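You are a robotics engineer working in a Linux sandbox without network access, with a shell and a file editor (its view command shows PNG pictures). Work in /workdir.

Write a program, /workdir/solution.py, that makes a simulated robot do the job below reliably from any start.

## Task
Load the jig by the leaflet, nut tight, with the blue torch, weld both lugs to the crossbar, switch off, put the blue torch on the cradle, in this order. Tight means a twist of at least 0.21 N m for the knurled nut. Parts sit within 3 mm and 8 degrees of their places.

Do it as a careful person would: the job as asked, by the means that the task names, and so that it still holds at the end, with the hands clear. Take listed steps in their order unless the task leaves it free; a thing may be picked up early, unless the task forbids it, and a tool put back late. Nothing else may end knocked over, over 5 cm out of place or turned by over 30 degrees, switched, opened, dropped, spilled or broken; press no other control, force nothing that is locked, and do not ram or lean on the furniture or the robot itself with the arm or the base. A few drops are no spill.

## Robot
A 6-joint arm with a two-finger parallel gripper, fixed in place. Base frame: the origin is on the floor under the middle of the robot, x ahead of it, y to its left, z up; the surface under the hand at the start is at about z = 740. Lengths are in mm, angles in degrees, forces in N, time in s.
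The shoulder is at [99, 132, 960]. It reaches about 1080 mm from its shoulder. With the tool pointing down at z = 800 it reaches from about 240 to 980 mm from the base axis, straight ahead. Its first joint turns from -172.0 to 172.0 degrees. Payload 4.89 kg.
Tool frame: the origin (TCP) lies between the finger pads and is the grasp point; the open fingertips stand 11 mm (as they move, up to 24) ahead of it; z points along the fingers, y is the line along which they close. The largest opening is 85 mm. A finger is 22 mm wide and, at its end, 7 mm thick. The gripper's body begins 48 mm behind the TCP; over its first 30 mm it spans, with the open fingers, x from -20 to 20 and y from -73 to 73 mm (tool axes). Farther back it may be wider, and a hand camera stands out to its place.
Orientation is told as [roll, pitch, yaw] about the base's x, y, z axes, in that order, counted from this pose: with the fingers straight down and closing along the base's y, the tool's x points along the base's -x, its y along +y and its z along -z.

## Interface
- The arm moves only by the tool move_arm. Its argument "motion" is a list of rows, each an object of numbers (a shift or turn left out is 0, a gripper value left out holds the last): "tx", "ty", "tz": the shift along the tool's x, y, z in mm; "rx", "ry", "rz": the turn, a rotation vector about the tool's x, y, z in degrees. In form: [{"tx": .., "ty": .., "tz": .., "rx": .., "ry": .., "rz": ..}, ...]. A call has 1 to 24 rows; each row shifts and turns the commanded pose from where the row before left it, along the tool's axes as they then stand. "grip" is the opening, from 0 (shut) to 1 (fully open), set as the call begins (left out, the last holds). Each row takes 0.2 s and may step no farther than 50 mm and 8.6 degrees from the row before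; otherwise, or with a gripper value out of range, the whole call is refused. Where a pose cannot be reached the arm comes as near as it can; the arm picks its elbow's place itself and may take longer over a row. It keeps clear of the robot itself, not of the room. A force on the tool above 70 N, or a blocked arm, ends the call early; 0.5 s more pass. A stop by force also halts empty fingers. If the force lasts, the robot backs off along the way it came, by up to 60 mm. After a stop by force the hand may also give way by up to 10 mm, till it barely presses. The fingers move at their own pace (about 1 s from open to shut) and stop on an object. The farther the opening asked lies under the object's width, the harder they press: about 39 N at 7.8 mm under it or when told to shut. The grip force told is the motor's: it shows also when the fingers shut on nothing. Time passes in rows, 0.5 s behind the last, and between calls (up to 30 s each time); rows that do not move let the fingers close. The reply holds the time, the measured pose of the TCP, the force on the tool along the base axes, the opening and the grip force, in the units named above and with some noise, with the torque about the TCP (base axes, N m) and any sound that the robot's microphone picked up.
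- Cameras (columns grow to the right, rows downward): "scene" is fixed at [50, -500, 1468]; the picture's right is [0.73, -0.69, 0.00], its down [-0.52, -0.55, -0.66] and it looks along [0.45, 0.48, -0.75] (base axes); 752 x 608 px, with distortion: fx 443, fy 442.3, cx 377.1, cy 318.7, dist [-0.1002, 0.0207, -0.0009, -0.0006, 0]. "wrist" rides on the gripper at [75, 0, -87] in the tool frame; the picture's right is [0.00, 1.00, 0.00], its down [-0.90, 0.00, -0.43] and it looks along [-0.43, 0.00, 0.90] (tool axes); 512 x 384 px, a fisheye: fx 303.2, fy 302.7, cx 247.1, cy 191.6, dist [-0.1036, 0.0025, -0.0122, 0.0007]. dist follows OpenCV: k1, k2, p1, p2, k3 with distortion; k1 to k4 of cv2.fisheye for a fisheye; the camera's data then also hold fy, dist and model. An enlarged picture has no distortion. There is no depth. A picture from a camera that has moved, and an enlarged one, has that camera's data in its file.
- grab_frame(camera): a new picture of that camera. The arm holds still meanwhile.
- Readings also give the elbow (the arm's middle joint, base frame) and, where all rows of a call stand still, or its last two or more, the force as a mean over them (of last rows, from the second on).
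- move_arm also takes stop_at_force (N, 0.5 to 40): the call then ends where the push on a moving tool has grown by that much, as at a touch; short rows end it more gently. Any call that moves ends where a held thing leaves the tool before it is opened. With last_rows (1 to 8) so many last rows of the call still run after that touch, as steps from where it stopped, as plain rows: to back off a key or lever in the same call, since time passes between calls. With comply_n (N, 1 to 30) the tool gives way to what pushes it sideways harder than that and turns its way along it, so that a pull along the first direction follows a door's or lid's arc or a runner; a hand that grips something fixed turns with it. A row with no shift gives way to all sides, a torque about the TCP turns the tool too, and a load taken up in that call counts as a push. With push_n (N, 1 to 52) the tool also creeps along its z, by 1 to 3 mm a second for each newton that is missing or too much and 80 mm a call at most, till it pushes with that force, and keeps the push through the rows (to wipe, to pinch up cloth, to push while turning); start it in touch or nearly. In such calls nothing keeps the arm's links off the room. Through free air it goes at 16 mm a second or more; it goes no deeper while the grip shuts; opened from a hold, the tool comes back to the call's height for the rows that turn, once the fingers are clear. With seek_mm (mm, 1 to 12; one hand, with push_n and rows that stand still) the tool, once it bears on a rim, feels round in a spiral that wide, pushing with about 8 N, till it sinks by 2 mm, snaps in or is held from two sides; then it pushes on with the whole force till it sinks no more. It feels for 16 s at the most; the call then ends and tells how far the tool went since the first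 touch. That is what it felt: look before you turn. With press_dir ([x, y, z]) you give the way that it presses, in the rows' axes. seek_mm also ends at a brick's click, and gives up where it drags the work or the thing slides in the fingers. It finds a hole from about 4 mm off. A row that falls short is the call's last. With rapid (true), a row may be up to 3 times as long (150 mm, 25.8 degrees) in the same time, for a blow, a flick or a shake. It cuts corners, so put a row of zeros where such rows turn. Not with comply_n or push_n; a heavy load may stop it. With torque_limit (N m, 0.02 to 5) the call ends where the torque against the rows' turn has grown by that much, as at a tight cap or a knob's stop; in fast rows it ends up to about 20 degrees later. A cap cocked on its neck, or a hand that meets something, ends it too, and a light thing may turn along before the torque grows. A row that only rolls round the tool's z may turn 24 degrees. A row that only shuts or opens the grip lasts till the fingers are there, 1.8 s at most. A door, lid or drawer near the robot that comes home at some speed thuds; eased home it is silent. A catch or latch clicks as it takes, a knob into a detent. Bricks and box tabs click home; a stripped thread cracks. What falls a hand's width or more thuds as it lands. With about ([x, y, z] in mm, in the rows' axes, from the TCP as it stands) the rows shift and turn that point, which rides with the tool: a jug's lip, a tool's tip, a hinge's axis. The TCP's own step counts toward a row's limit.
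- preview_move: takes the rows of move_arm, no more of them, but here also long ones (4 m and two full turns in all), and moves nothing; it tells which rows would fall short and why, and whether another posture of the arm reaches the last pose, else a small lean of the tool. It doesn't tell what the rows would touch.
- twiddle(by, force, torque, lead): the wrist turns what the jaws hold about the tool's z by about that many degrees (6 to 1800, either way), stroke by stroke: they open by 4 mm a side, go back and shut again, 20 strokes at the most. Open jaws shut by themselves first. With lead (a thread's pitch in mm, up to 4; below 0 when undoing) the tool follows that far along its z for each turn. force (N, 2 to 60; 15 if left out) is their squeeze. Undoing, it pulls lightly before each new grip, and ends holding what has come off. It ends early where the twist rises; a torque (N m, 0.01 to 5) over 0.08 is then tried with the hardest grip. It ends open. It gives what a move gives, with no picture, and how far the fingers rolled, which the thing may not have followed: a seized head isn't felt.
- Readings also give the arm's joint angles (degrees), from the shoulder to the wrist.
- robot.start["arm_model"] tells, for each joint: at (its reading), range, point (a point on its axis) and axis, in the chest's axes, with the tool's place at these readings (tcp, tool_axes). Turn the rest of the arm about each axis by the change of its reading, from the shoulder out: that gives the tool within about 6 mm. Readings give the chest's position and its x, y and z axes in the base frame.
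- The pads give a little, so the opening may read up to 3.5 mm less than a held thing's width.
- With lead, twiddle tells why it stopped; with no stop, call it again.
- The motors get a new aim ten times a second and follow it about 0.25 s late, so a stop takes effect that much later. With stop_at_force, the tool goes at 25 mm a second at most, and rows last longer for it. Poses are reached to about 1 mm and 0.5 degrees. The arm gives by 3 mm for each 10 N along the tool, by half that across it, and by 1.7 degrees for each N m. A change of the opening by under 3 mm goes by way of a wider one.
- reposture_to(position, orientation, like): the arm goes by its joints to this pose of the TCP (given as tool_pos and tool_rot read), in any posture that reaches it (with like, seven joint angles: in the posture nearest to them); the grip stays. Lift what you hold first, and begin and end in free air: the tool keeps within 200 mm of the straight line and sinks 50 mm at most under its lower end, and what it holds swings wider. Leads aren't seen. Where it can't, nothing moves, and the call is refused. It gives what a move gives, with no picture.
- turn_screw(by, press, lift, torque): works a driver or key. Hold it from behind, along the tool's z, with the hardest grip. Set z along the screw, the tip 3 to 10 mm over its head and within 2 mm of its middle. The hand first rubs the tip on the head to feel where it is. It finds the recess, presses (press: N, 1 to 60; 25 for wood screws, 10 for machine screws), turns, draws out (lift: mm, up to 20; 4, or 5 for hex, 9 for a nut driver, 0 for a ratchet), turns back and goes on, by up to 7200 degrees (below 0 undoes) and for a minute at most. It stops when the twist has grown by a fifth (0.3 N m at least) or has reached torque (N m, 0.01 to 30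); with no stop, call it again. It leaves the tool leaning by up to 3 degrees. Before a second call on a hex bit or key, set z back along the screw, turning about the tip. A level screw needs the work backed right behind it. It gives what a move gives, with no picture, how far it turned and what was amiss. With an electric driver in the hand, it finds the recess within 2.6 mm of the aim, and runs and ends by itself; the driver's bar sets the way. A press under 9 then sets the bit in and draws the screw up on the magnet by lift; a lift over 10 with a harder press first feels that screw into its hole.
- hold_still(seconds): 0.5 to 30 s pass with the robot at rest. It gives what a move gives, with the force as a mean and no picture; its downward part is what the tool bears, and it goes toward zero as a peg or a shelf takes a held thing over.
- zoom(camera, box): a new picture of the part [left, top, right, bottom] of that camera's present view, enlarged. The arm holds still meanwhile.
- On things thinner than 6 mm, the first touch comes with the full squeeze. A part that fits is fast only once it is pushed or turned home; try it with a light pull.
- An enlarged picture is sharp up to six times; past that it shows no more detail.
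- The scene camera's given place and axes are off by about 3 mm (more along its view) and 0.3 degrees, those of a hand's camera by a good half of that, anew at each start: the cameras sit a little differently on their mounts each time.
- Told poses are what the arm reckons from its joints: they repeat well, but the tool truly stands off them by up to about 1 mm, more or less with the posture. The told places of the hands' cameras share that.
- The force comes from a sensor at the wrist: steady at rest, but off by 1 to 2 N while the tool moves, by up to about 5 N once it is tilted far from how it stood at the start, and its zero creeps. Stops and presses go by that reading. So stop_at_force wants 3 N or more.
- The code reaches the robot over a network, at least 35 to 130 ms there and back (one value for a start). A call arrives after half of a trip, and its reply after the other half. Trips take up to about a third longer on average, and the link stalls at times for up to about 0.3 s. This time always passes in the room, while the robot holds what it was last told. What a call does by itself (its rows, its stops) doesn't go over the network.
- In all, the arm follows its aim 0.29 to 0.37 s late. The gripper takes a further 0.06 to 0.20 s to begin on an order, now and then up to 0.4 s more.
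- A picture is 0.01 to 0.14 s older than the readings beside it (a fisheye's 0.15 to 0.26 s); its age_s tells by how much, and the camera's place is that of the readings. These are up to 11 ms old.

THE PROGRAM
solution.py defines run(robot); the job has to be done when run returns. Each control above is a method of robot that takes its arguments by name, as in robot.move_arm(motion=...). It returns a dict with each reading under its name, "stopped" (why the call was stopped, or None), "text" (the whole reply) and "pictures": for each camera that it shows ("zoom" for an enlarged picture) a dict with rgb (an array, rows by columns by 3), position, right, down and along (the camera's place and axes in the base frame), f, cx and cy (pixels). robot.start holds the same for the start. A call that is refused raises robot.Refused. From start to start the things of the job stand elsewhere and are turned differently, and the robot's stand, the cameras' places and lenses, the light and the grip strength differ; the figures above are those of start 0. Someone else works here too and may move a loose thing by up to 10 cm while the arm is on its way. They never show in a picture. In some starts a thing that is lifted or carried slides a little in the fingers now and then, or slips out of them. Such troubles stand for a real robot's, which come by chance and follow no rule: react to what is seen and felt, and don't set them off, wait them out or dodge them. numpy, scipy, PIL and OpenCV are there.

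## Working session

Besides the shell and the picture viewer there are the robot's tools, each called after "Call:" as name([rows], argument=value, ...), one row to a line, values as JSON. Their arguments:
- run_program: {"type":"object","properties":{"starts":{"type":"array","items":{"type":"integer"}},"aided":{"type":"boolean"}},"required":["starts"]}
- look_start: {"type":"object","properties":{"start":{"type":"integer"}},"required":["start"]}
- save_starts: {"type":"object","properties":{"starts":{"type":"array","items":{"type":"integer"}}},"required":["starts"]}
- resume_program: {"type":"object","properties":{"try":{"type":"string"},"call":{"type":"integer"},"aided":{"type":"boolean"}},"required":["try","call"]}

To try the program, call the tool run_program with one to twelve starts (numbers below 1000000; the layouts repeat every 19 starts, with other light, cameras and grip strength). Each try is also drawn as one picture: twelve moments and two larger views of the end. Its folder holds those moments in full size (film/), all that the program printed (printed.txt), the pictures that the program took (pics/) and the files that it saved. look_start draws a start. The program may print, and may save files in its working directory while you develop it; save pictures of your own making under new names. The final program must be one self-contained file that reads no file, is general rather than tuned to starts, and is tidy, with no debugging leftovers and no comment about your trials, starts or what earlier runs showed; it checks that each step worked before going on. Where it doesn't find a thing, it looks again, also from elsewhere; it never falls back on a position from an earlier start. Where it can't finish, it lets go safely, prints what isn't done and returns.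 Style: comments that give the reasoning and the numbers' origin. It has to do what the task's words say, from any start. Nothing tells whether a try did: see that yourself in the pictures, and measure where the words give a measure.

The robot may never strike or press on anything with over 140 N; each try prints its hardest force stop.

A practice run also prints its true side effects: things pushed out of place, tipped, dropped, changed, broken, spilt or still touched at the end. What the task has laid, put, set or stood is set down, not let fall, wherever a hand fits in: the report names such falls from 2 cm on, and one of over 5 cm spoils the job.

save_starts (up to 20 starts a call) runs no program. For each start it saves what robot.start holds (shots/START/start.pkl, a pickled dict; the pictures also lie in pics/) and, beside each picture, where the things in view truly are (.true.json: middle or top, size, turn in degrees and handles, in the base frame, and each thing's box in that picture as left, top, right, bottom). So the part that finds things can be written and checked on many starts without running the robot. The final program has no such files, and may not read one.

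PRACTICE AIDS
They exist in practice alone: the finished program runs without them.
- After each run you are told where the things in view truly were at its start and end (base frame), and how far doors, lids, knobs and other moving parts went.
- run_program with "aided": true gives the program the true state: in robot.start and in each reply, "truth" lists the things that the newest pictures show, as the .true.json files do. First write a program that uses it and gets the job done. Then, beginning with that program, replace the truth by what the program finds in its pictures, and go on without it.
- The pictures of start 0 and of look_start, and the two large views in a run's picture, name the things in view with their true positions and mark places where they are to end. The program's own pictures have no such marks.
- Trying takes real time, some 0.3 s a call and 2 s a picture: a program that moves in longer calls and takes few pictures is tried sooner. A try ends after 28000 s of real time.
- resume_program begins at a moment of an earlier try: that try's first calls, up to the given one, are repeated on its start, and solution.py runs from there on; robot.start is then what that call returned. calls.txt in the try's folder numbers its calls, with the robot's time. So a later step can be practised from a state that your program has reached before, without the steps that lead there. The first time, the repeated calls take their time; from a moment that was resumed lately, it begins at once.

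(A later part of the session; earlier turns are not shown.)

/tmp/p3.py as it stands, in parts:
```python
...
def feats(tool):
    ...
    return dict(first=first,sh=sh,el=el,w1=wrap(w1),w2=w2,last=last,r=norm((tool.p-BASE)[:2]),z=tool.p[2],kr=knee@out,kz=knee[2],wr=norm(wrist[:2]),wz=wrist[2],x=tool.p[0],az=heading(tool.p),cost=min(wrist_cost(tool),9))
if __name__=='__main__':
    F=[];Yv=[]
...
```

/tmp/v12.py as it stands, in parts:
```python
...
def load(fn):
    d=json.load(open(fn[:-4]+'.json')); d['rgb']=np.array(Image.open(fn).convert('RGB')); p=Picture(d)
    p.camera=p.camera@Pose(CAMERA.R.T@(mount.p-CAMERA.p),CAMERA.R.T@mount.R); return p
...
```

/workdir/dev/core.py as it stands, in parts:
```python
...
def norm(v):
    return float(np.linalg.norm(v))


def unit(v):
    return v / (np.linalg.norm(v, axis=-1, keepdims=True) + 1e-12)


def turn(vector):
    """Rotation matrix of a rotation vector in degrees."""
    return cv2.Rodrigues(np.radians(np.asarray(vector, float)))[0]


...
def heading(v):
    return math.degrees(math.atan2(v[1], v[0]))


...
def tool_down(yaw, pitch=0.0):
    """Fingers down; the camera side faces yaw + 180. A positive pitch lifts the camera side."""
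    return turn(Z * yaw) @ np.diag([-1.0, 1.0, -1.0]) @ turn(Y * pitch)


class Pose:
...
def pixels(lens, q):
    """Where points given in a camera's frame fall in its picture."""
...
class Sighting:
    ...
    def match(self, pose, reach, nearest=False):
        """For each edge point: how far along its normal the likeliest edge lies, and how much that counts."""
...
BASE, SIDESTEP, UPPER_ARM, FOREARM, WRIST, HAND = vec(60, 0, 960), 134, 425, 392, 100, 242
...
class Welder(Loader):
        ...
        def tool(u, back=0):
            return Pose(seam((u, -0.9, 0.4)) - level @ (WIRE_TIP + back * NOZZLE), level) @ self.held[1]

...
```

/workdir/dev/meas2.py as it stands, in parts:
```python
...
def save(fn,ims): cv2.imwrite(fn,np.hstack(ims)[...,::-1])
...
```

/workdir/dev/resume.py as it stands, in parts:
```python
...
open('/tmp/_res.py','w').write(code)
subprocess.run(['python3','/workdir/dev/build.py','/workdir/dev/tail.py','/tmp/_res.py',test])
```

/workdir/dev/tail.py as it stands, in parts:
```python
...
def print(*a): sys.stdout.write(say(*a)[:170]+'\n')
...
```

```bash
cd /workdir; ls runs/030_start67/film | head -20; python3 - <<'E'
import pickle,glob
for s in sorted(glob.glob('/workdir/shots/*/start.pkl'))[:25]:
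    d=pickle.load(open(s,'rb')); print(s.split('/')[-2],[round(x) for x in d['pictures']['scene']['position']],[round(x) for x in d['tool_pos']],d['chest position'])
E
```

```text
00_379s.png
01_379s.png
02_399s.png
03_399s.png
04_399s.png
05_399s.png
06_420s.png
07_420s.png
08_420s.png
09_420s.png
10_425s.png
11_425s.png
0 [50, -500, 1468] [560, -9, 1074] [-0.0, -0.1, 959.9]
1 [220, 500, 1468] [375, -400, 1068] [-0.1, -0.0, 960.0]
10 [400, -650, 1468] [133, -498, 1053] [0.1, 0.0, 960.0]
11 [50, -650, 1308] [289, -515, 1111] [-0.1, -0.0, 960.1]
12 [400, 650, 1308] [451, -393, 1124] [0.0, -0.1, 960.1]
13 [220, -500, 1468] [311, 400, 1089] [-0.1, -0.0, 960.1]
14 [50, -500, 1308] [548, -56, 1076] [0.0, -0.1, 960.1]
15 [400, 650, 1468] [455, -215, 1068] [-0.1, 0.0, 959.9]
16 [50, -650, 1468] [560, -276, 1125] [-0.0, 0.1, 960.1]
17 [220, -500, 1468] [488, -188, 1108] [-0.2, -0.2, 960.0]
18 [220, -650, 1468] [6, -535, 1109] [-0.0, 0.0, 960.0]
2 [220, -500, 1468] [478, -48, 1036] [0.2, -0.1, 959.9]
3 [400, -650, 1468] [382, -288, 1087] [-0.1, 0.2, 960.1]
4 [220, -500, 1468] [380, -272, 1050] [0.2, 0.0, 959.9]
5 [220, 500, 1468] [617, -112, 1042] [-0.2, -0.1, 960.0]
6 [50, -650, 1468] [396, -241, 1068] [0.1, 0.1, 960.0]
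7 [400, 500, 1468] [143, 410, 1024] [0.2, -0.1, 960.1]
8 [400, 500, 1468] [560, 22, 1078] [-0.1, 0.2, 959.9]
9 [400, -650, 1468] [141, -527, 1034] [-0.0, 0.0, 959.9]
```

View /workdir/runs/029_start67/film.png

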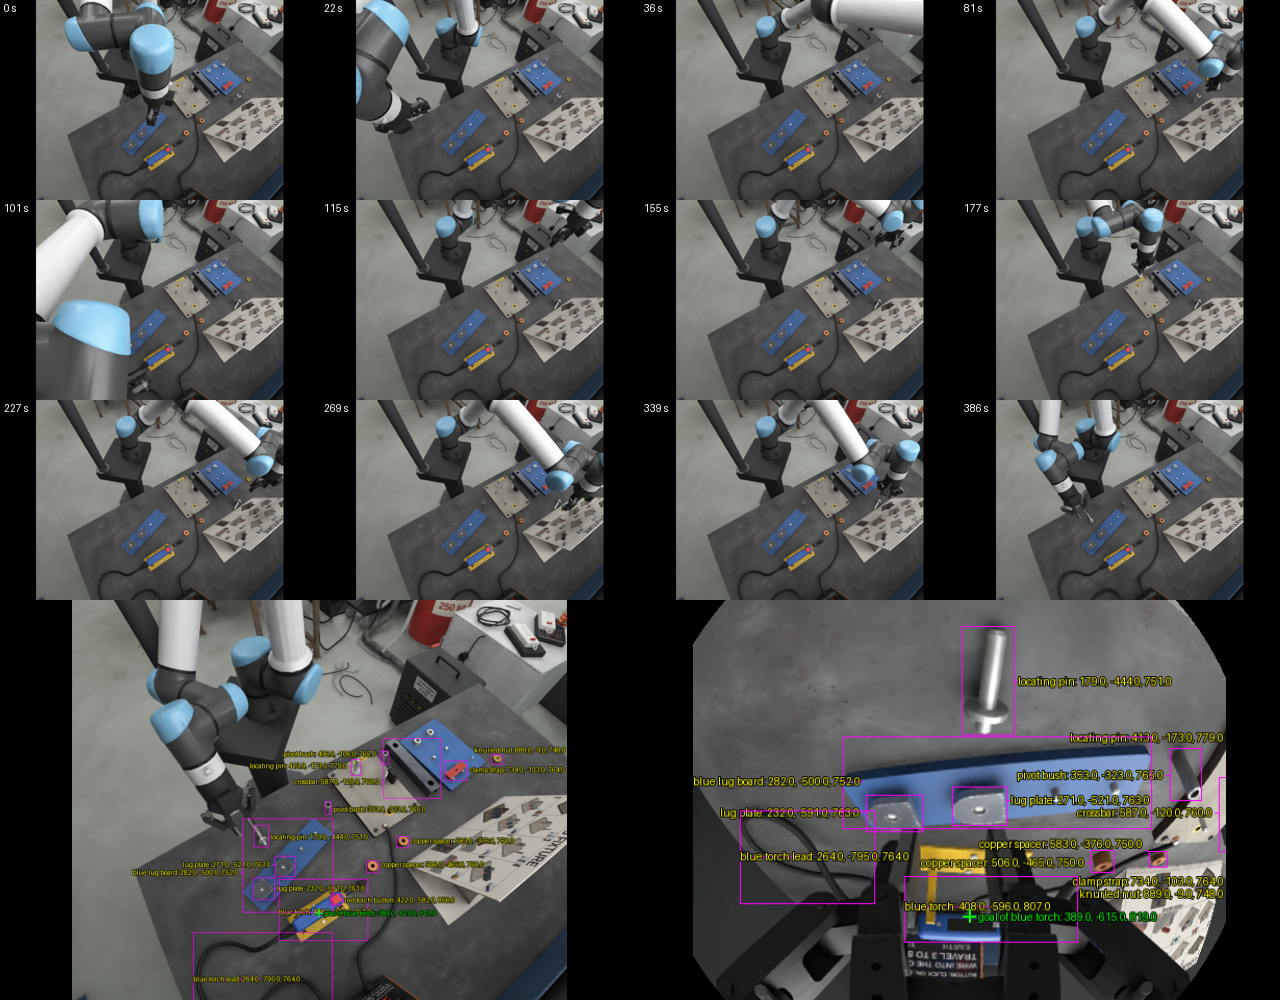

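```bash
cd /workdir; cat > /tmp/p4.py <<'E'
import sys,pickle,re,collections; sys.path.insert(0,'/workdir/dev')
from core import *
res=pickle.load(open('/workdir/runs/030_start67/probe.pkl','rb'))
def links(tool):
    wrist = tool.p - HAND * tool.axis - BASE
    first = heading(wrist) - math.degrees(math.asin(SIDESTEP / norm(wrist[:2])))
    out, side = turn(Z * first).T[:2]
    link = unit(np.cross(tool.axis, side))
    knee = wrist - WRIST * link - SIDESTEP * side
    bend = (knee @ knee - UPPER_ARM ** 2 - FOREARM ** 2) / (2 * UPPER_ARM * FOREARM)
    shoulder = math.atan2(knee @ out, knee[2]) - math.atan2(FOREARM * math.sqrt(1 - bend ** 2),UPPER_ARM + FOREARM * bend)
    elbow = UPPER_ARM * (math.sin(shoulder) * out + math.cos(shoulder) * Z)
    t=np.linspace(0,1,15)[:,None]
    seg=lambda a,b:BASE+a+t*(b-a)
    return dict(upper=seg(SIDESTEP*side,elbow+SIDESTEP*side),elbow=seg(elbow,elbow+SIDESTEP*side),fore=seg(elbow,knee),wr=seg(knee,knee+SIDESTEP*side))
L=[];Yv=[]
for p,R,n,t in res:
    m=re.search(r'would fall short: row ([\d, ]+)\(',t)
    rows=[int(x) for x in m.group(1).replace(',',' ').split()] if m else []
    y=0 if not rows else 1 if rows==[n] else 2
    if y<2: L.append(links(Pose(p,R))); Yv.append(y)
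Yv=np.array(Yv)
for names in (['fore'],['fore','elbow'],['fore','elbow','upper'],['fore','elbow','upper','wr']):
    A=np.array([np.vstack([l[n] for n in names]) for l in L])
    out=[]
    for mx in range(-260,0,10):
        for my in range(-320,0,10):
            d=np.hypot(A[...,0]-mx,A[...,1]-my).min(1)
            for th in range(50,200,5): out.append((((d<th)!=(Yv>0)).sum(),mx,my,th))
    print(names,sorted(out)[:6])
E
python3 /tmp/p4.py
cat > /tmp/p5.py <<'E'
import sys,pickle,glob; sys.path.insert(0,'/workdir/dev')
from core import *
from PIL import Image,ImageDraw
ims=[]
for s in (0,1,3,5,7,9,10,12,15):
    d=pickle.load(open(f'/workdir/shots/{s}/start.pkl','rb'))['pictures']['scene']
    im=Image.fromarray(d['rgb']); dr=ImageDraw.Draw(im)
    R=np.array([d['right'],d['down'],d['along']])
    for z in range(850,1500,30):
        q=R@(np.array([MX,MY,z])-d['position']) if (MX:=int(sys.argv[1])) and (MY:=int(sys.argv[2])) else 0
        if q[2]>50 and abs(q[0]/q[2])<1.3 and abs(q[1]/q[2])<1.3:
            x,y=pixels(d,q[None])[0]; dr.ellipse((x-3,y-3,x+3,y+3),fill='red')
    ims.append(im.resize((500,404)))
M=Image.new('RGB',(1500,1212))
for k,im in enumerate(ims): M.paste(im,(k%3*500,k//3*404))
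M.save('/tmp/a.png')
E
```

```text
['fore'] [(np.int64(24), -60, -150, 70), (np.int64(24), -50, -140, 65), (np.int64(24), -40, -140, 55), (np.int64(25), -70, -160, 80), (np.int64(26), -90, -170, 95), (np.int64(26), -90, -170, 100)]
['fore', 'elbow'] [(np.int64(13), -90, -170, 95), (np.int64(13), -80, -160, 85), (np.int64(14), -120, -180, 120), (np.int64(14), -110, -180, 110), (np.int64(14), -50, -140, 65), (np.int64(15), -130, -190, 130)]
['fore', 'elbow', 'upper'] [(np.int64(12), -90, -170, 95), (np.int64(12), -80, -160, 85), (np.int64(13), -120, -180, 120), (np.int64(13), -110, -180, 110), (np.int64(13), -60, -150, 70), (np.int64(13), -50, -140, 65)]
['fore', 'elbow', 'upper', 'wr'] [(np.int64(12), -90, -170, 95), (np.int64(12), -80, -160, 85), (np.int64(13), -120, -180, 120), (np.int64(13), -110, -180, 110), (np.int64(13), -60, -150, 70), (np.int64(13), -50, -140, 65)]
```

```bash
cd /workdir; python3 /tmp/p5.py -90 -170
```

```text
(no output)
```

View /tmp/a.png

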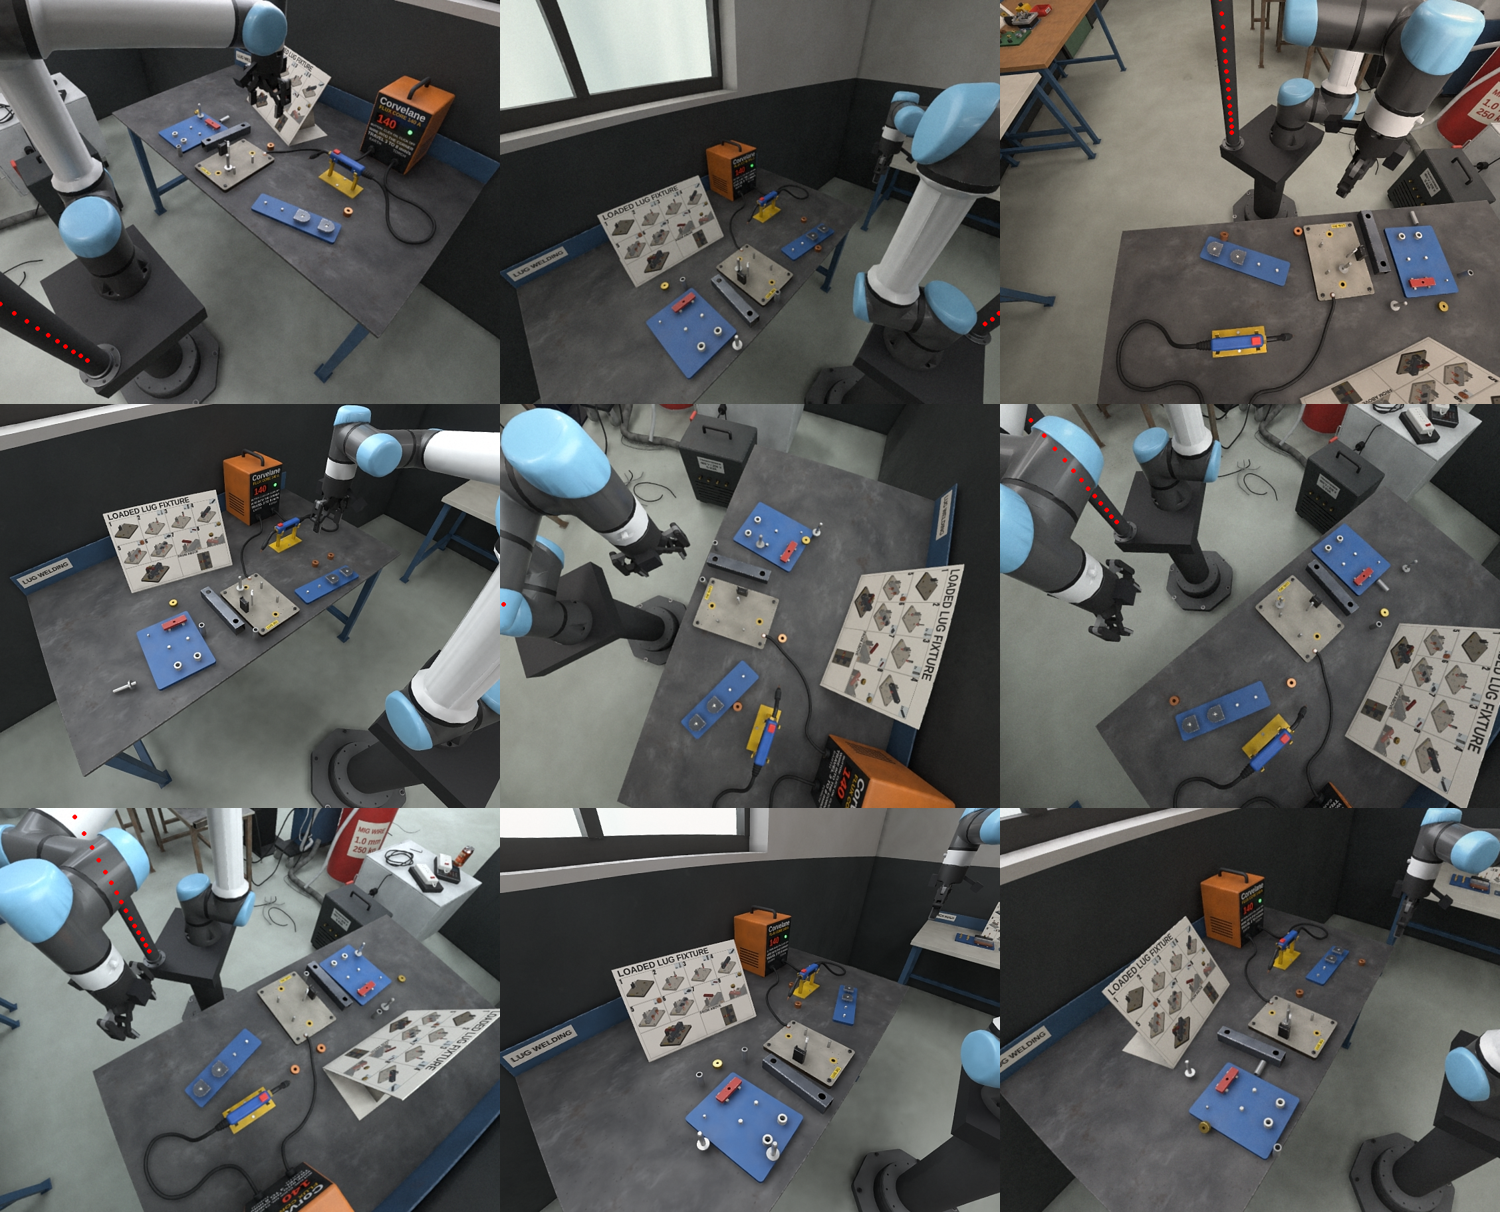

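```bash
cd /workdir; cat > /tmp/p6.py <<'E'
exec(open('/tmp/p4.py').read().split('L=[]')[0])
sys.argv=['x']; 
exec(open('/tmp/p3.py').read().split('if __name__')[0])
M=np.array([-90,-170])
def dist(tool):
    l=links(tool); return {k:np.hypot(*(v[:,:2]-M).T).min() for k,v in l.items()}
R_=[]
for p,R,n,t in res:
    m=re.search(r'would fall short: row ([\d, ]+)\(',t)
    rows=[int(x) for x in m.group(1).replace(',',' ').split()] if m else []
    y=0 if not rows else 1 if rows==[n] else 2
    d=dist(Pose(p,R)); dm=min(d.values())
    if y<2 and ((dm<95)!=(y>0) or 85<dm<105): print(y,{k:round(v) for k,v in d.items()},{k:round(v) for k,v in feats(Pose(p,R)).items() if k in('first','sh','el','w1','w2','last','r','z','cost')},re.findall(r'short by [\d.]+',t))
print('stall',dist(Pose((168.0, -462.6, 880.2),Rotation.from_euler('xyz',[-1.7, -27.6, -38.6],degrees=True).as_matrix()@tool_down(0))))
import glob
for f in sorted(glob.glob('/workdir/runs/0(17|26|28)_*/log.txt'))+sorted(glob.glob('/workdir/runs/017_*/log.txt')+glob.glob('/workdir/runs/026_*/log.txt')+glob.glob('/workdir/runs/028_*/log.txt')):
    S=pickle.load(open(f.replace('log.txt','dbg.pkl'),'rb'))['states']; jig=Pose(*S[min(S)]['jig']); n0=min(S)
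    out=[]
    for line in open(f):
        m=re.match(r'  #(\d+) .* J\[(.*?)\] rot\[(.*?)\]',line)
        if m and int(m.group(1))>n0:
            tool=Pose(jig(np.array(m.group(2).split(),float)),Rotation.from_euler('xyz',np.array(m.group(3).split(),float),degrees=True).as_matrix()@tool_down(0))
            try: out.append((round(min(dist(tool).values())),int(m.group(1))))
            except ValueError: pass
    if min(out)[0]<135: print(f.split('/')[-2],sorted(out)[:7])
E
python3 /tmp/p6.py
```

```text
1 {'upper': 281, 'elbow': 147, 'fore': 147, 'wr': 328} {'first': 8, 'sh': -22, 'el': 157, 'w1': 11, 'w2': 115, 'last': -49, 'r': 251, 'z': 841, 'cost': 7} ['short by 24.0']
0 {'upper': 105, 'elbow': 105, 'fore': 192, 'wr': 484} {'first': 95, 'sh': -8, 'el': 110, 'w1': -6, 'w2': 70, 'last': -128, 'r': 349, 'z': 1048, 'cost': 0} []
0 {'upper': 299, 'elbow': 258, 'fore': 74, 'wr': 163} {'first': -112, 'sh': -4, 'el': 94, 'w1': -9, 'w2': 83, 'last': -59, 'r': 435, 'z': 1131, 'cost': 0} []
0 {'upper': 241, 'elbow': 141, 'fore': 75, 'wr': 164} {'first': -112, 'sh': 13, 'el': 124, 'w1': 37, 'w2': 101, 'last': -36, 'r': 455, 'z': 836, 'cost': 0} []
1 {'upper': 90, 'elbow': 90, 'fore': 159, 'wr': 382} {'first': 84, 'sh': -13, 'el': 145, 'w1': 92, 'w2': 79, 'last': -149, 'r': 452, 'z': 1036, 'cost': 1} ['short by 6.0']
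0 {'upper': 282, 'elbow': 189, 'fore': 96, 'wr': 96} {'first': -106, 'sh': 6, 'el': 150, 'w1': 70, 'w2': 78, 'last': 28, 'r': 333, 'z': 798, 'cost': 0} []
0 {'upper': 293, 'elbow': 204, 'fore': 98, 'wr': 113} {'first': -106, 'sh': 3, 'el': 140, 'w1': 28, 'w2': 79, 'last': 47, 'r': 267, 'z': 813, 'cost': 0} []
1 {'upper': 296, 'elbow': 443, 'fore': 86, 'wr': 86} {'first': -114, 'sh': -31, 'el': 113, 'w1': -21, 'w2': 94, 'last': 85, 'r': 259, 'z': 1123, 'cost': 0} ['short by 30.0']
1 {'upper': 305, 'elbow': 316, 'fore': 88, 'wr': 93} {'first': -109, 'sh': -13, 'el': 134, 'w1': 42, 'w2': 92, 'last': -27, 'r': 408, 'z': 950, 'cost': 0} ['short by 33.0']
1 {'upper': 308, 'elbow': 184, 'fore': 184, 'wr': 350} {'first': 3, 'sh': -10, 'el': 155, 'w1': 1, 'w2': 119, 'last': -73, 'r': 256, 'z': 853, 'cost': 6} ['short by 25.0']
0 {'upper': 312, 'elbow': 243, 'fore': 104, 'wr': 178} {'first': -104, 'sh': -2, 'el': 114, 'w1': 34, 'w2': 117, 'last': -28, 'r': 547, 'z': 1050, 'cost': 0} []
1 {'upper': 278, 'elbow': 213, 'fore': 156, 'wr': 156} {'first': -92, 'sh': 52, 'el': 143, 'w1': 142, 'w2': 37, 'last': -149, 'r': 410, 'z': 789, 'cost': 1} ['short by 30.0']
1 {'upper': 93, 'elbow': 88, 'fore': 138, 'wr': 478} {'first': 76, 'sh': -15, 'el': 112, 'w1': 9, 'w2': 95, 'last': -67, 'r': 415, 'z': 1085, 'cost': 0} ['short by 6.0']
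0 {'upper': 308, 'elbow': 383, 'fore': 96, 'wr': 97} {'first': -106, 'sh': -23, 'el': 122, 'w1': 20, 'w2': 81, 'last': -68, 'r': 378, 'z': 1072, 'cost': 0} []
1 {'upper': 93, 'elbow': 93, 'fore': 182, 'wr': 323} {'first': 93, 'sh': -10, 'el': 154, 'w1': 100, 'w2': 77, 'last': 61, 'r': 407, 'z': 974, 'cost': 3} ['short by 3.0']
0 {'upper': 237, 'elbow': 106, 'fore': 100, 'wr': 107} {'first': -105, 'sh': 23, 'el': 146, 'w1': 105, 'w2': 119, 'last': 24, 'r': 491, 'z': 817, 'cost': 0} []
0 {'upper': 122, 'elbow': 100, 'fore': 118, 'wr': 373} {'first': 65, 'sh': -16, 'el': 152, 'w1': 38, 'w2': 90, 'last': -65, 'r': 257, 'z': 834, 'cost': 1} []
1 {'upper': 349, 'elbow': 237, 'fore': 237, 'wr': 308} {'first': -60, 'sh': 24, 'el': 138, 'w1': 34, 'w2': 44, 'last': -7, 'r': 271, 'z': 780, 'cost': 0} ['short by 6.0']
1 {'upper': 273, 'elbow': 179, 'fore': 91, 'wr': 91} {'first': -108, 'sh': 7, 'el': 148, 'w1': 56, 'w2': 63, 'last': -95, 'r': 282, 'z': 796, 'cost': 0} ['short by 31.0']
0 {'upper': 237, 'elbow': 123, 'fore': 104, 'wr': 324} {'first': 22, 'sh': -39, 'el': 146, 'w1': 13, 'w2': 87, 'last': -98, 'r': 224, 'z': 926, 'cost': 7} []
1 {'upper': 227, 'elbow': 123, 'fore': 93, 'wr': 312} {'first': 24, 'sh': -42, 'el': 117, 'w1': -23, 'w2': 100, 'last': 49, 'r': 241, 'z': 1133, 'cost': 9} ['short by 144.0']
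1 {'upper': 343, 'elbow': 272, 'fore': 209, 'wr': 297} {'first': -18, 'sh': -38, 'el': 138, 'w1': -27, 'w2': 107, 'last': 70, 'r': 215, 'z': 982, 'cost': 7} ['short by 21.0']
1 {'upper': 144, 'elbow': 105, 'fore': 110, 'wr': 494} {'first': 57, 'sh': -16, 'el': 113, 'w1': -16, 'w2': 90, 'last': -144, 'r': 300, 'z': 1060, 'cost': 1} ['short by 5.0']
1 {'upper': 295, 'elbow': 173, 'fore': 145, 'wr': 169} {'first': -92, 'sh': 11, 'el': 142, 'w1': 30, 'w2': 79, 'last': -114, 'r': 236, 'z': 776, 'cost': 0} ['short by 53.0']
1 {'upper': 285, 'elbow': 225, 'fore': 225, 'wr': 424} {'first': 37, 'sh': 0, 'el': 149, 'w1': 17, 'w2': 137, 'last': 152, 'r': 350, 'z': 858, 'cost': 1} ['short by 193.0']
1 {'upper': 278, 'elbow': 471, 'fore': 106, 'wr': 106} {'first': -124, 'sh': -35, 'el': 145, 'w1': 9, 'w2': 114, 'last': -125, 'r': 293, 'z': 937, 'cost': 4} ['short by 86.0']
0 {'upper': 225, 'elbow': 94, 'fore': 94, 'wr': 417} {'first': 26, 'sh': -25, 'el': 131, 'w1': 21, 'w2': 128, 'last': 60, 'r': 423, 'z': 1055, 'cost': 0} []
stall {'upper': np.float64(289.74588635052925), 'elbow': np.float64(201.050871327984), 'fore': np.float64(95.69455385974855), 'wr': np.float64(113.16748158352048)}
017_start112 [(107, 173), (133, 221), (140, 199), (146, 333), (147, 342), (164, 322), (164, 331)]
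017_start97 [(133, 278), (154, 289), (155, 221), (155, 282), (165, 256), (166, 233), (167, 225)]
017_start98 [(107, 245), (107, 247), (107, 248), (107, 249), (108, 244), (108, 250), (108, 251)]
026_start116 [(126, 225), (132, 201), (137, 199), (154, 234), (155, 227), (166, 203), (166, 210)]
026_start117 [(108, 214), (108, 215), (108, 217), (108, 220), (108, 221), (109, 218), (109, 219)]
026_start131 [(105, 174), (133, 222), (143, 198), (146, 335), (146, 344), (164, 324), (164, 333)]
028_start55 [(134, 335), (146, 261), (146, 527), (146, 536), (153, 309), (163, 470), (164, 493)]
028_start67 [(95, 145), (95, 146), (95, 147), (96, 139), (96, 140), (96, 142), (96, 143)]
028_start73 [(74, 520), (75, 231), (75, 375), (75, 376), (75, 377), (75, 378), (75, 379)]
```

```bash
cd /workdir; grep -h -B2 "slipped out" runs/0{0,1,2}*/log.txt | grep -v DROP | grep -B1 "slipped out" | grep -v "^--" | grep -A1 -E "left|leav" | cut -c1-250 | head -60; python3 - <<'E'
import glob,re,collections,numpy as np
S=collections.defaultdict(list)
for f in glob.glob('/workdir/runs/0[12][0-9]_*/log.txt'):
    if int(f.split('/')[-2][:3])<17: continue
    for l in open(f):
        m=re.search(r'\] seat (\w+) .* ([\d.]+)$',l)
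        if m: S[m.group(1)].append(float(m.group(2)))
for k,v in S.items(): print(k,len(v),np.percentile(v,[0,5,25,50]).round(2))
E
```

```text
  #112 t208 move 8  J[85.9 -0.2 135.9] rot[-0.1 -0.2 0.1] F[-0.7 0.2 -0.3] T[-0.02, -0.12, 0.01] op0.0 g20 stopped in row 8: the held thing left the tool; the commanded pose is now the measured one ['heard: thud']
[112 t208] Once more: the bush slipped out of the fingers
  #207 t409 move 7 {'stop_at_force': 15.0} J[-14.6 -262.4 113.9] rot[ 0.8  11.6 -134.4] F[-0.9 -0.1 -1.8] T[0.08, -0.13, -0.02] op0.0 g35 stopped in row 7: the held thing left the tool; the commanded pose is now the measured one ['heard: thud']
[207 t409] Once more: the lug slipped out of the fingers
  #39 t81 move 6 {'stop_at_force': 15.0} J[-50.9 -20.3 137.6] rot[0.2 0.1 29.8] F[-0.2 -0.2 0.0] T[0.03, -0.02, 0.0] op0.0 g20 stopped in row 5: the held thing left the tool; the commanded pose is now the measured one 
[39 t81] Once more: the pin slipped out of the fingers
  #255 t520 move 8 {'stop_at_force': 15.0} J[78.6 275.0 82.0] rot[ 0.2  -0.6 -135.5] F[-0.4 0.0 0.0] T[0.0, -0.04, 0.0] op0.0 g26 stopped in row 6: the held thing left the tool; the commanded pose is now the measured one 
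[255 t520] Once more: the strap slipped out of the fingers
--
  #193 t370 move 9 {'stop_at_force': 15} J[192.1 -130.6 108.9] rot[-0.2 0.4 0.0] F[0.4 -0.1 -0.5] T[0.02, 0.04, -0.01] op0.0 g29 stopped in row 9: the held thing left the tool; the commanded pose is now the measured one 
[193 t370] skip spacer the spacer slipped out of the fingers
  #184 t345 move 19  J[70.4 -142.5 118.7] rot[-0.7 3.9 85.4] F[-0.5 0.4 0.5] T[-0.06, -0.08, -0.02] op0.0 g20 stopped in row 12: the held thing left the tool; the commanded pose is now the measured one 
[184 t345] Once more: the spacer slipped out of the fingers
  #134 t259 move 7 {'stop_at_force': 15} J[-25.7 159.2 54.9] rot[0.0 -10.1 -45.3] F[0.1 0.5 0.0] T[-0.09, 0.01, -0.02] op0.0 g28 stopped in row 7: the held thing left the tool; the commanded pose is now the measured one 
[134 t259] Once more: the crossbar slipped out of the fingers
  #136 t260 move 8 {'stop_at_force': 15} J[-16.9 154.2 109.7] rot[-0.5 10.2 45.5] F[-0.4 -0.6 0.3] T[0.09, -0.07, -0.01] op0.0 g24 stopped in row 7: the held thing left the tool; the commanded pose is now the measured one 
[136 t260] Once more: the crossbar slipped out of the fingers
  #232 t448 move 8 {'stop_at_force': 15} J[-65.3 -372.2 107.2] rot[-0.3  9.4 -155.1] F[0.8 -0.6 -0.3] T[0.13, 0.11, 0.04] op0.0 g28 stopped in row 8: the held thing left the tool; the commanded pose is now the measured one 
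[232 t448] Once more: the lug slipped out of the fingers
  #64 t125 move 7 {'stop_at_force': 15} J[169.0 144.9 118.0] rot[0.4  0.3 -30.0] F[0.2 -0.1 -0.2] T[0.0, 0.03, 0.02] op0.0 g26 stopped in row 4: the held thing left the tool; the commanded pose is now the measured one 
[64 t125] Once more: the pin slipped out of the fingers
--
  #252 t522 move 15  J[43.5 -46.2 114.4] rot[ 0.2  7.3 -134.6] F[0.2 -0.4 -0.4] T[0.07, 0.01, 0.02] op0.0 g29 stopped in row 15: the held thing left the tool; the commanded pose is now the measured one ['heard: thud']
[252 t522] Once more: the spacer slipped out of the fingers
  #307 t626 move 5 {'stop_at_force': 15} J[-33.7 -311.6  40.8] rot[ 0.4  9.4 -158.6] F[0.4 -0.5 -0.2] T[0.08, 0.05, 0.01] op0.0 g29 stopped in row 5: the held thing left the tool; the commanded pose is now the measured one 
[307 t626] Once more: the lug slipped out of the fingers
--
  #74 t146 move 6 {'stop_at_force': 15} J[31.6 -11.4 151.2] rot[0.0  0.1 -29.8] F[0.0 0.3 -0.1] T[-0.03, 0.03, 0.01] op0.0 g33 stopped in row 6: the held thing left the tool; the commanded pose is now the measured one 
[74 t146] Once more: the pin slipped out of the fingers
--
  #246 t560 move 8 {'stop_at_force': 15} J[189.7 303.9 96.8] rot[-0.1  0.0 -29.9] F[0.1 0.2 -1.1] T[-0.02, 0.03, 0.01] op0.0 g30 stopped in row 5: the held thing left the tool; the commanded pose is now the measured one 
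[246 t560] Once more: the bush slipped out of the fingers
--
  #424 t883 move 9 {'stop_at_force': 15} J[-18.5 -476.2 110.1] rot[0.1 -0.4 179.7] F[0.0 0.2 -0.2] T[-0.03, 0.04, 0.02] op0.0 g34 stopped in row 9: the held thing left the tool; the commanded pose is now the measured one 
[424 t883] Once more: the spacer slipped out of the fingers
--
  #406 t1194 move 9 {'stop_at_force': 15} J[-45.5 -171.3  90.4] rot[0.0 -9.9 -49.1] F[1.2 0.1 0.1] T[-0.03, 0.18, -0.05] op0.0 g18 stopped in row 5: the held thing left the tool; the commanded pose is now the measured one 
[406 t1194] Once more: the crossbar slipped out of the fingers
  #471 t1455 move 9 {'stop_at_force': 15} J[-51.4 -173.5  93.4] rot[0.0 -10.0 -47.9] F[0.8 0.5 -0.1] T[-0.06, 0.13, -0.03] op0.0 g13 stopped in row 6: the held thing left the tool; the commanded pose is now the measured one 
[471 t1455] Once more: the crossbar slipped out of the fingers
--
  #238 t604 move 9 {'stop_at_force': 15} J[146.8 160.7 66.9] rot[0.0  0.2 -36.0] F[0.5 0.3 0.0] T[-0.05, 0.07, -0.02] op0.0 g18 stopped in row 5: the held thing left the tool; the commanded pose is now the measured one 
[238 t604] Once more: the bush slipped out of the fingers
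  #307 t741 move 9 {'stop_at_force': 15} J[187.3 146.9 66.3] rot[-0.1 -30.1 -7.7] F[0.5 -0.8 0.0] T[0.09, 0.06, 0.07] op0.0 g18 stopped in row 5: the held thing left the tool; the commanded pose is now the measured one 
[307 t741] Once more: the bush slipped out of the fingers
--
  #1223 t3049 move 5 {'stop_at_force': 15} J[-27.6 -338.9  39.5] rot[-0.1 -0.5 -73.1] F[0.1 -1.7 -0.6] T[0.22, 0.02, -0.01] op0.0 g18 stopped in row 5: the held thing left the tool; the commanded pose is now the measured one 
[1223 t3049] Once more: the lug slipped out of the fingers
--
  #413 t1012 move 23  J[52.7 -5.2 154.8] rot[21.4 38.9 -83.4] F[1.0 -0.6 -2.5] T[0.28, 0.03, 0.08] op0.0 g26 stopped in row 18: the held thing left the tool; the commanded pose is now the measured one 
[413 t1012] Once more: the pin slipped out of the fingers
  #64 t133 move 7 {'stop_at_force': 15} J[168.6 144.9 155.7] rot[-0.1  0.2 -60.0] F[-0.2 -0.1 0.2] T[0.03, -0.03, 0.01] op0.0 g22 stopped in row 7: the held thing left the tool; the commanded pose is now the measured one 
[64 t133] Once more: the pin slipped out of the fingers
  #222 t484 move 15  J[45.9 -46.7 117.5] rot[ 0.1  7.4 -135.1] F[-0.4 0.2 0.6] T[-0.01, -0.03, 0.03] op0.0 g23 stopped in row 15: the held thing left the tool; the commanded pose is now the measured one 
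[222 t484] Once more: the spacer slipped out of the fingers
--
  #69 t210 move 18  J[65.8 -145.6 119.6] rot[0.3 1.7 45.2] F[0.0 -0.4 0.3] T[0.05, 0.0, 0.0] op0.0 g36 stopped in row 18: the held thing left the tool; the commanded pose is now the measured one 
[69 t210] Once more: the pin slipped out of the fingers
--
  #332 t639 move 12  J[73.4 -225.5 116.8] rot[ 0.3  -0.6 -104.5] F[0.2 0.0 0.4] T[0.02, 0.02, 0.0] op0.0 g20 stopped in row 7: the held thing left the tool; the commanded pose is now the measured one ['heard: thud']
pin 84 [0.67 0.78 0.81 0.82]
bush 79 [0.8  0.82 0.86 0.88]
crossbar 37 [0.69 0.71 0.77 0.8 ]
spacer 72 [0.85 0.92 0.93 0.94]
lug 72 [0.75 0.78 0.82 0.84]
strap 37 [0.85 0.85 0.88 0.9 ]
nut 66 [0.81 0.82 0.85 0.92]grep: runs/00*/log.txt: No such file or directory
```

```bash
cd /workdir; sed -n 1,325p dev/src/4_search.py
```

```text
# ---------------------------------------------------------------- searching

# Hue from, hue to, least and most saturation of the things' colours, with room for the cameras' casts.
COLOURS = {"blue": (195, 240, 0.35, 1), "red": (340, 372, 0.35, 1), "copper": (12, 40, 0.28, 1),
           "brass": (37, 80, 0.25, 1), "grey": (0, 360, 0, 0.33), "shiny": (0, 360, 0, 0.33)}
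BINS = 8  # directions of edges told apart in a search
CELL = 2.0


def colour_masks(rgb, dim):
    hue, saturation, value = cv2.split(cv2.cvtColor(rgb.astype(np.float32) / 255, cv2.COLOR_RGB2HSV))
    masks = {name: ((hue - a) % 360 <= b - a) & (saturation >= least) & (saturation <= most)
             for name, (a, b, least, most) in COLOURS.items()}
    masks["brass"] |= (hue > 45) & (hue < 100) & (saturation > 0.1) & (value > 0.92)  # in a glare
    masks["shiny"] &= value > 1.35 * dim
    return masks


def colour_share(shape, pose, pictures, others):
    """The share of a shape's visible surface that has its colour."""
    points, hits = pose([point for _, point in shape.spots]), []
    for picture in pictures:
        hidden = Solids([(shape, pose), *others]).hide(points, picture.camera.p)
        masks = colour_masks(sample(picture.rgb, picture.project(points)[None]), picture.dim)
        hits += [masks[shape.spots[i][0]][0, i] for i in np.flatnonzero(picture.shows(points) & ~hidden)]
    return float(np.mean(hits)) if hits else 0.0


class Overview:
    """Pictures laid together as seen from above, to try a shape's outline at every place at once.

    At each height the pictures agree only about the edges that truly lie at that height.
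    """

    def __init__(self, pictures, centre, half, R=np.eye(3)):
        """It covers `half` round the centre, along the axes R."""
        self.pictures = pictures
        self.size = 2 * np.ceil(np.ones(2) * half / CELL).astype(int)
        self.frame = Pose(np.r_[centre[:2], 0], R) @ Pose(np.r_[-self.size * CELL / 2, 0])
        self.flat = [self._flatten(picture) for picture in pictures]
        self.layers = {}
        # One picture shows things as from its own place; many together show them as from far above.
        self.eye = self.flat[0][0] if len(pictures) == 1 else 1e6 * Z

    def _flatten(self, picture):
        """One picture on the table's plane: a map for each edge direction and colour, and its weight."""
        camera = self.frame.inverse @ picture.camera
        eye, n = camera.p, 2 * min(400, int(self.size.max() * CELL / 2) + 60)
        lens, (height, width) = picture.lens, picture.rgb.shape[:2]
        middle = camera.R @ vec(width / 2 - lens["cx"], height / 2 - lens["cy"], lens["f"])
        low = eye[:2] + middle[:2] * (TABLE - eye[2]) / middle[2] - n / 2
        rgb, inside = picture.plan(self.frame @ Pose(np.r_[low, TABLE]), (n, n), 1.0)
        x, y = np.meshgrid(*(np.arange(n, dtype=np.float32) + np.float32(low[i] - eye[i]) for i in (0, 1)))
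        steep = 1 / (1 + (x * x + y * y) / np.float32(eye[2] - TABLE) ** 2)
        weight = cv2.erode(inside.astype(np.uint8), np.ones((5, 5))) * steep ** (3 if len(self.pictures) > 1 else 0)

        def shrunk(values):
            return cv2.resize(255 * values * weight, (n // 2, n // 2), interpolation=cv2.INTER_AREA).astype(np.uint8)

        tensor, maps = structure(rgb, 1.0), []
        for a in np.arange(BINS) * math.pi / BINS:
            strength = edge_strength(tensor, np.float32(-math.sin(a)), np.float32(math.cos(a)))
            maps.append(shrunk(cv2.dilate(strength / (strength + CLEAR_EDGE), np.ones((2, 2)))))
        maps += [shrunk(mask.astype(np.float32)) for mask in colour_masks(rgb, picture.dim).values()]
        return eye, low + 0.5, maps + [shrunk(1)]

    def layer(self, z, channel):
        z = 4 * round(z / 4)
        if (z, channel) not in self.layers:
            total = np.zeros(self.size[::-1], np.float32)
            for eye, low, maps in self.flat:
                scale = (eye[2] - TABLE) / max(eye[2] - z, 1)
                warp = np.c_[scale * np.eye(2), (eye[:2] * (1 - scale) - low) / CELL]
                total += cv2.warpAffine(maps[channel], warp, tuple(map(int, self.size)),
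                                        flags=cv2.INTER_LINEAR | cv2.WARP_INVERSE_MAP)
            self.layers[z, channel] = (total + 3 if channel == -1 else
                                       (255 * total / self.layer(z, -1)).astype(np.uint8))
        return self.layers[z, channel]

    def _sum(self, points, channels):
        w, h = self.size
        total = np.zeros((h, w), np.uint16)
        for (x, y, z), channel in zip(points, channels):
            i, j = round(x / CELL), round(y / CELL)
            if abs(i) < w and abs(j) < h:
                part = self.layer(z, channel)[max(j, 0):h + min(j, 0), max(i, 0):w + min(i, 0)]
                total[max(-j, 0):h - max(j, 0), max(-i, 0):w - max(i, 0)] += part
        return total / np.float32(255 * max(1, len(points)))

    def scores(self, shape, pose):
        """How well a shape shows at every cell, in the turn and at the height of a pose in the overview's frame."""
        sight = unit(self.eye - pose.p - np.r_[self.size * CELL / 2, 0])
        points, tangents, spots, colours = outline(shape, tuple(np.round(sight @ pose.R, 1)))
        t = tangents @ pose.R.T
        t -= t[:, 2:] * sight / sight[2]
        bins = np.round(np.arctan2(t[:, 1], t[:, 0]) * BINS / math.pi).astype(int) % BINS
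        return self._sum(pose(points), bins) * (0.2 + self._sum(pose(spots), colours))


@functools.lru_cache(4096)
def outline(shape, sight):
    """What shows of a shape from afar: up to 120 edge points, their directions, its spots, their colours' maps."""
    eye, solids = 1e4 * vec(*sight), Solids([(shape, Pose())])
    points, tangents = shape.edges(eye)
    keep = np.flatnonzero(~solids.hide(points, eye) & (np.abs(tangents @ unit(eye)) < 0.9))
    keep = keep[::len(keep) // 120 + 1]
    spots = np.array([point for _, point in shape.spots])
    shown = np.flatnonzero(~solids.hide(spots, eye))
    return points[keep], tangents[keep], spots[shown], [BINS + list(COLOURS).index(shape.spots[i][0]) for i in shown]


def peaks(values, least, apart):
    """The highest values of a map, each with its column and row; it uses the map up."""
    while True:
        _, value, _, cell = cv2.minMaxLoc(values)
        if value < least:
            return
        yield value, np.array(cell)
        cv2.circle(values, cell, apart, 0, -1)


def guesses(overviews, shape, rest, z, yaws):
    """Scores and poses of a shape at height z, turned from upright by `rest`, the likeliest first."""
    frame = overviews[0].frame
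    tried = [Pose(Z * z, frame.R.T @ turn(Z * yaw) @ rest) for yaw in yaws]
    best, which = np.zeros(overviews[0].size[::-1], np.float32), np.zeros(overviews[0].size[::-1], int)
    for k, pose in enumerate(tried):
        score = sum(overview.scores(shape, pose) for overview in overviews) / len(overviews)
        which[score > best] = k
        best = np.maximum(best, score)
    for score, (i, j) in itertools.islice(peaks(best, 0.08, 5), 80):
        yield score, frame @ tried[which[j, i]].shifted(CELL * vec(i, j, 0))


def all_round(shape, sweep=360):
    """Yaws so close together that no point of the outline is over 3 mm from its place."""
    return np.linspace(0, sweep, max(12, round(math.radians(sweep) * shape.radius / 6)), endpoint=False)


def best_views(pictures, shape, pose, count=4):
    """The pictures that show most of a shape, the nearest first."""
    points = pose(shape.points[::4])
    worth = [picture.shows(points).mean() / picture.pixel(pose.p) for picture in pictures]
    return [pictures[i] for i in np.argsort(worth)[::-1][:count] if worth[i] > 0]


def known_already(shape, pose, others):
    return any(other is shape and norm((place.p - pose.p)[:2]) < 10 for other, place in others)


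def confirm(shape, guess, pictures, others):
    """Fit a guess; the score joins its edges, its colour and how much of it is in plain sight."""
    views = best_views(pictures, shape, guess)
    lean = 1 if angle(guess.axis, Z) < 5 else 10
    pose, score = fit(shape, guess, views, others, (5, 5, 1, lean, lean, 10), reaches=(4, 2, 1))
    if not score or known_already(shape, pose, others):
        return 0.0, pose
    shown = max((len(seen.points) / seen.own for seen in sightings(shape, pose, views, others)), default=0)
    return score * min(1.0, 0.2 + colour_share(shape, pose, views, others)) * min(1.0, 0.35 + shown), pose


def could_rest(part, pose, room, tolerance=6.5):
    """Whether a part could be there: it neither cuts into anything nor hangs in the air."""
    points = pose(part.body)
    gaps = np.minimum(room.distance(points), points[:, 2] - TABLE)
    if part is PIN and pose.axis[2] > 0.99 and gaps.min() < -tolerance:
        gaps = gaps[part.body[:, 2] > -23.5]  # its foot may be in a hole, and then its collar bears it
    return abs(gaps.min()) < tolerance


def candidates(part, overviews, others, count, rests, floors):
    """Scored poses of a part, `count` for each way that it may rest, at the likeliest of some heights."""
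    room, pictures = Solids(others), [picture for overview in overviews for picture in overview.pictures]
    for rest in rests:
        upright, low = rest[2, 2] > 0.99, (part.body @ rest[2]).min()
        yaws = [0] if part.round and abs(rest[2, 2]) > 0.99 else all_round(part, 180 if part in (BAR, STRAP) else 360)
        ranked = heapq.merge(*(guesses(overviews, part, rest, TABLE + floor - low, yaws) for floor in floors),
                             key=lambda guess: -guess[0])
        for guess in itertools.islice((pose for _, pose in ranked if could_rest(part, pose, room)), count):
            score, pose = confirm(part, guess, pictures, others)
            if could_rest(part, pose, room):
                yield score * (1 if upright else 0.9), part, pose


def find_fixtures(overview, jig):
    """The boards, the leaflet and the torch on its cradle, as (shape, pose); None if the torch isn't seen."""
    found = [(JIG, jig)]
    facing = heading(jig.R[:, 0]) - 90 + np.arange(-45, 45, 1.5)  # the leaflet faces the jig
    for shape, z, yaws in ((PIN_BOARD, TABLE + 12, None), (LUG_BOARD, TABLE + 12, None),
                           (LEAFLET, TABLE, facing), (TORCH, TABLE + 95, None)):
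        ranked = guesses([overview], shape, np.eye(3), z, all_round(shape) if yaws is None else yaws)
        tries = [confirm(shape, guess, overview.pictures, found) for _, guess in itertools.islice(ranked, 4)]
        score, pose = max(tries, key=lambda t: t[0], default=(0, None))
        if score > 0.15:
            found.append((shape, pose))
        elif shape is TORCH:
            return None
    return found + [(LEAD, pose), (CRADLE, pose)]


def novelties(before, now, known):
    """Points where edges have turned up between two overviews, the most marked first.

    Those at the `known` things come last: new edges are to be expected at tall things, and where parts came or went.
    """
    z, fresh = TABLE + 16, np.zeros(now.size[::-1], np.float32)
    for k in range(BINS):
        fresh += np.maximum(now.layer(z, k) - cv2.dilate(before.layer(z, k), np.ones((3, 3))).astype(int) - 25, 0)
    seen = np.minimum(before.layer(z, -1), now.layer(z, -1)) > 30  # the rims of the pictures don't count
    worth = cv2.erode(seen.astype(np.float32), np.ones((7, 7)))
    for shape, pose in known:
        for x, y, height in now.frame.inverse(pose(shape.body)) / CELL:
            # What stands above the plane is seen up to 22 degrees off the upright.
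            cv2.circle(worth, (round(x), round(y)), round(3 + 0.4 * abs(height - z / CELL)), 0.1, -1)
    for _, cell in peaks(cv2.GaussianBlur(fresh * worth, (0, 0), 6), 3, 20):
        yield now.frame(np.r_[CELL * cell, z])


def squared(part, pose):
    """The same pose, made exactly upright if it nearly is, and with a round part's x axis level."""
    R = min((pose.R @ like for like in part.likes), key=lambda R: -round(R[2, 2], 3))
    tilt = angle(R[:, 2], Z)
    if part.round:
        return Pose(pose.p, turn(Z * (heading(R[:, 2]) + 90)) @ turn(X * tilt) if tilt > 3 else np.eye(3))
    return Pose(pose.p, R if tilt > 3 else swing(R[:, 2], Z) @ R)


def by_its_holes(bar, pictures, others):
    """A crossbar's pose, rolled as needed: its outline is the same on all four sides, but only two have holes."""
    top = max((bar @ Pose(R=turn(X * roll)) for roll in range(0, 360, 90)), key=lambda side: side.axis[2])
    score = fit(BAR_HOLES, top, pictures, others, (3, 2, 2, 0.1, 1, 1), top.R)[1]
    return top if score > 0.5 else top @ Pose(R=turn(X * 90))


def pinpoint(part, guess, pictures, others):
    """A part's pose and score from close pictures, whichever way it rests near the guess."""
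    room, jig = Solids(others), dict(others)[JIG]

    def polish(pose, lean):
        pose, rise = fit(part, pose, pictures, others, (3, 3, 3, lean, lean, 8))[0], 2
        foot = min(pose(part.body), key=lambda point: point[2])
        on_plate = (np.abs(jig.inverse(foot) - 5 * Y) < (125, 90, 5)).all()
        height = foot[2] - (jig.p[2] if on_plate else TABLE)
        if height < 4:  # the height of the table or the jig's plate is better known than two pictures can tell it
            pose, rise = pose.shifted(-height * Z), 0.1
        pose, score = fit(part, pose, pictures, others, (2, 2, rise, lean / 3, lean / 3, 3), reaches=(1.5, 0.8))
        if on_plate and part in (PIN, BUSH, LUG):
            score += 0.08  # steel on steel shows faint edges
        score *= min(1.0, 0.3 + colour_share(part, pose, pictures, others)) * (not known_already(part, pose, others))
        return squared(part, pose), score if could_rest(part, pose, room, 3) else 0.8 * score

    def settle(pose):
        """A small tilt is hard to tell, and parts mostly rest on a face or lie on their side."""
        pose = squared(part, by_its_holes(pose, pictures, others) if part is BAR else pose)
        ups = [Z, -Z, part.rests[1][2]] if part.round else [X, -X, Y, -Y, Z]
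        up = max(np.array(ups) @ pose.R.T, key=lambda up: up[2])
        leaning = polish(pose, 8)
        level = polish(Pose(pose.p, swing(up, Z) @ pose.R), 0.1) if up[2] > 0.95 else leaning
        return level if level[1] > leaning[1] - 0.05 else leaning

    best = settle(confirm(part, guess, pictures, others)[1])
    if best[1] > 0.75 and part is not NUT:  # a nut looks much the same upside down
        return best
    # A part that has fallen may lie on top of anything, lean on it, or stand on its edge.
    if part.round:
        rests = [turn(X * tilt) for tilt in range(0, 181, 15)]
    else:
        rests = [turn(tilt) @ rest for rest in part.rests for tilt in [0 * X] + ring(13, 0, 6) + ring(26, 0, 8)]
        rests += [turn(X * 90), turn(Y * -90)] if part is LUG else []
    overviews = [Overview([picture], guess.p, part.radius + 30) for picture in pictures]
    options = sorted(candidates(part, overviews, others, 3, rests, range(0, 65, 8)), key=lambda c: -c[0])
    return max([best] + [settle(pose) for _, _, pose in options[:6]], key=lambda option: option[1])


def spot_jig(picture):
    """A rough pose of the jig: two yellow rings 170 apart, and the yellow label that tells its ends apart."""
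    low, step = vec(-400, -1100), 1.5
    rgb = picture.plan(Pose(np.r_[low, TABLE + 16]), (1067, 1467), step)[0].astype(np.float32)
    yellow = (np.minimum(rgb[..., 0], rgb[..., 1]) - rgb[..., 2]) / (rgb.max(2) + 15) > 0.27
    _, _, stats, centres = cv2.connectedComponentsWithStats(
        cv2.morphologyEx(yellow.astype(np.uint8), cv2.MORPH_CLOSE, np.ones((5, 5))))
    area = stats[:, cv2.CC_STAT_AREA] * step ** 2
    blobs = centres[(area > 120) & (area < 900)] * step + low
    found = []
    for a, b in itertools.permutations(blobs, 2):
        if abs(norm(b - a) - 170) < 8:
            pose = Pose(np.r_[(a + b) / 2, TABLE + 16], turn(Z * heading(b - a)))
            label = np.linalg.norm(blobs - pose((-112, 40, 0))[:2], axis=1).min()
            found.append((label + abs(norm(b - a) - 170), pose))
    error, pose = min(found, key=lambda f: f[0], default=(math.inf, None))
    return pose if error < 12 else None


def in_fingers(shape, expected, picture, others):
    """The pose and score of a held thing. The pads centre it; it can only pivot between them and slide downward."""
    tool = picture.tool
    closing = tool.R[:, 1]
    down = unit(-Z + closing[2] * closing)
    axes = np.c_[np.cross(closing, down), closing, down]

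    def refine(guess, sink, pivot):
        return fit(shape, guess, [picture], others, (1.2, 0.4, sink, 0.4, pivot, 0.4), axes, (2, 1, 0.6))

    def slid(drop, pivot):
        R = turn(closing * pivot)
        return Pose(tool.p + R @ (expected.p - tool.p) + drop * down, R @ expected.R)

    pose, score = refine(expected, 1.2, 0.6)
    if score < 0.8:
        tries = [refine(slid(drop, pivot), 6, 4) for drop in range(0, 29, 4) for pivot in (0, 5, -5, 12, -12)]
        # Among so many tries one may fit a little better by chance, so a pivot has to earn its keep.
        return max([(pose, score)] + [(other, worth - 0.04 - 0.008 * norm(turn_of(other.R @ expected.R.T)))
                                      for other, worth in tries], key=lambda t: t[1])
    return pose, score


def bead_cover(before, after, seam):
    """For each eighth of a seam, the share of a strip along its corner that has taken on another look."""
    points = seam(grid(np.arange(-21.75, 22, 0.5), np.arange(-3.5, 3.6, 0.5), [0]))
    old, new = (np.log(sample(p.rgb, p.project(points).reshape(88, -1, 2)).mean(2) + 15) for p in (before, after))
    near = np.ones((3, 3))  # the two pictures may be half a millimetre apart
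    changed = (new > cv2.dilate(old, near) + 0.25) | (new < cv2.erode(old, near) - 0.25)
    return changed.reshape(8, -1).mean(1)
```

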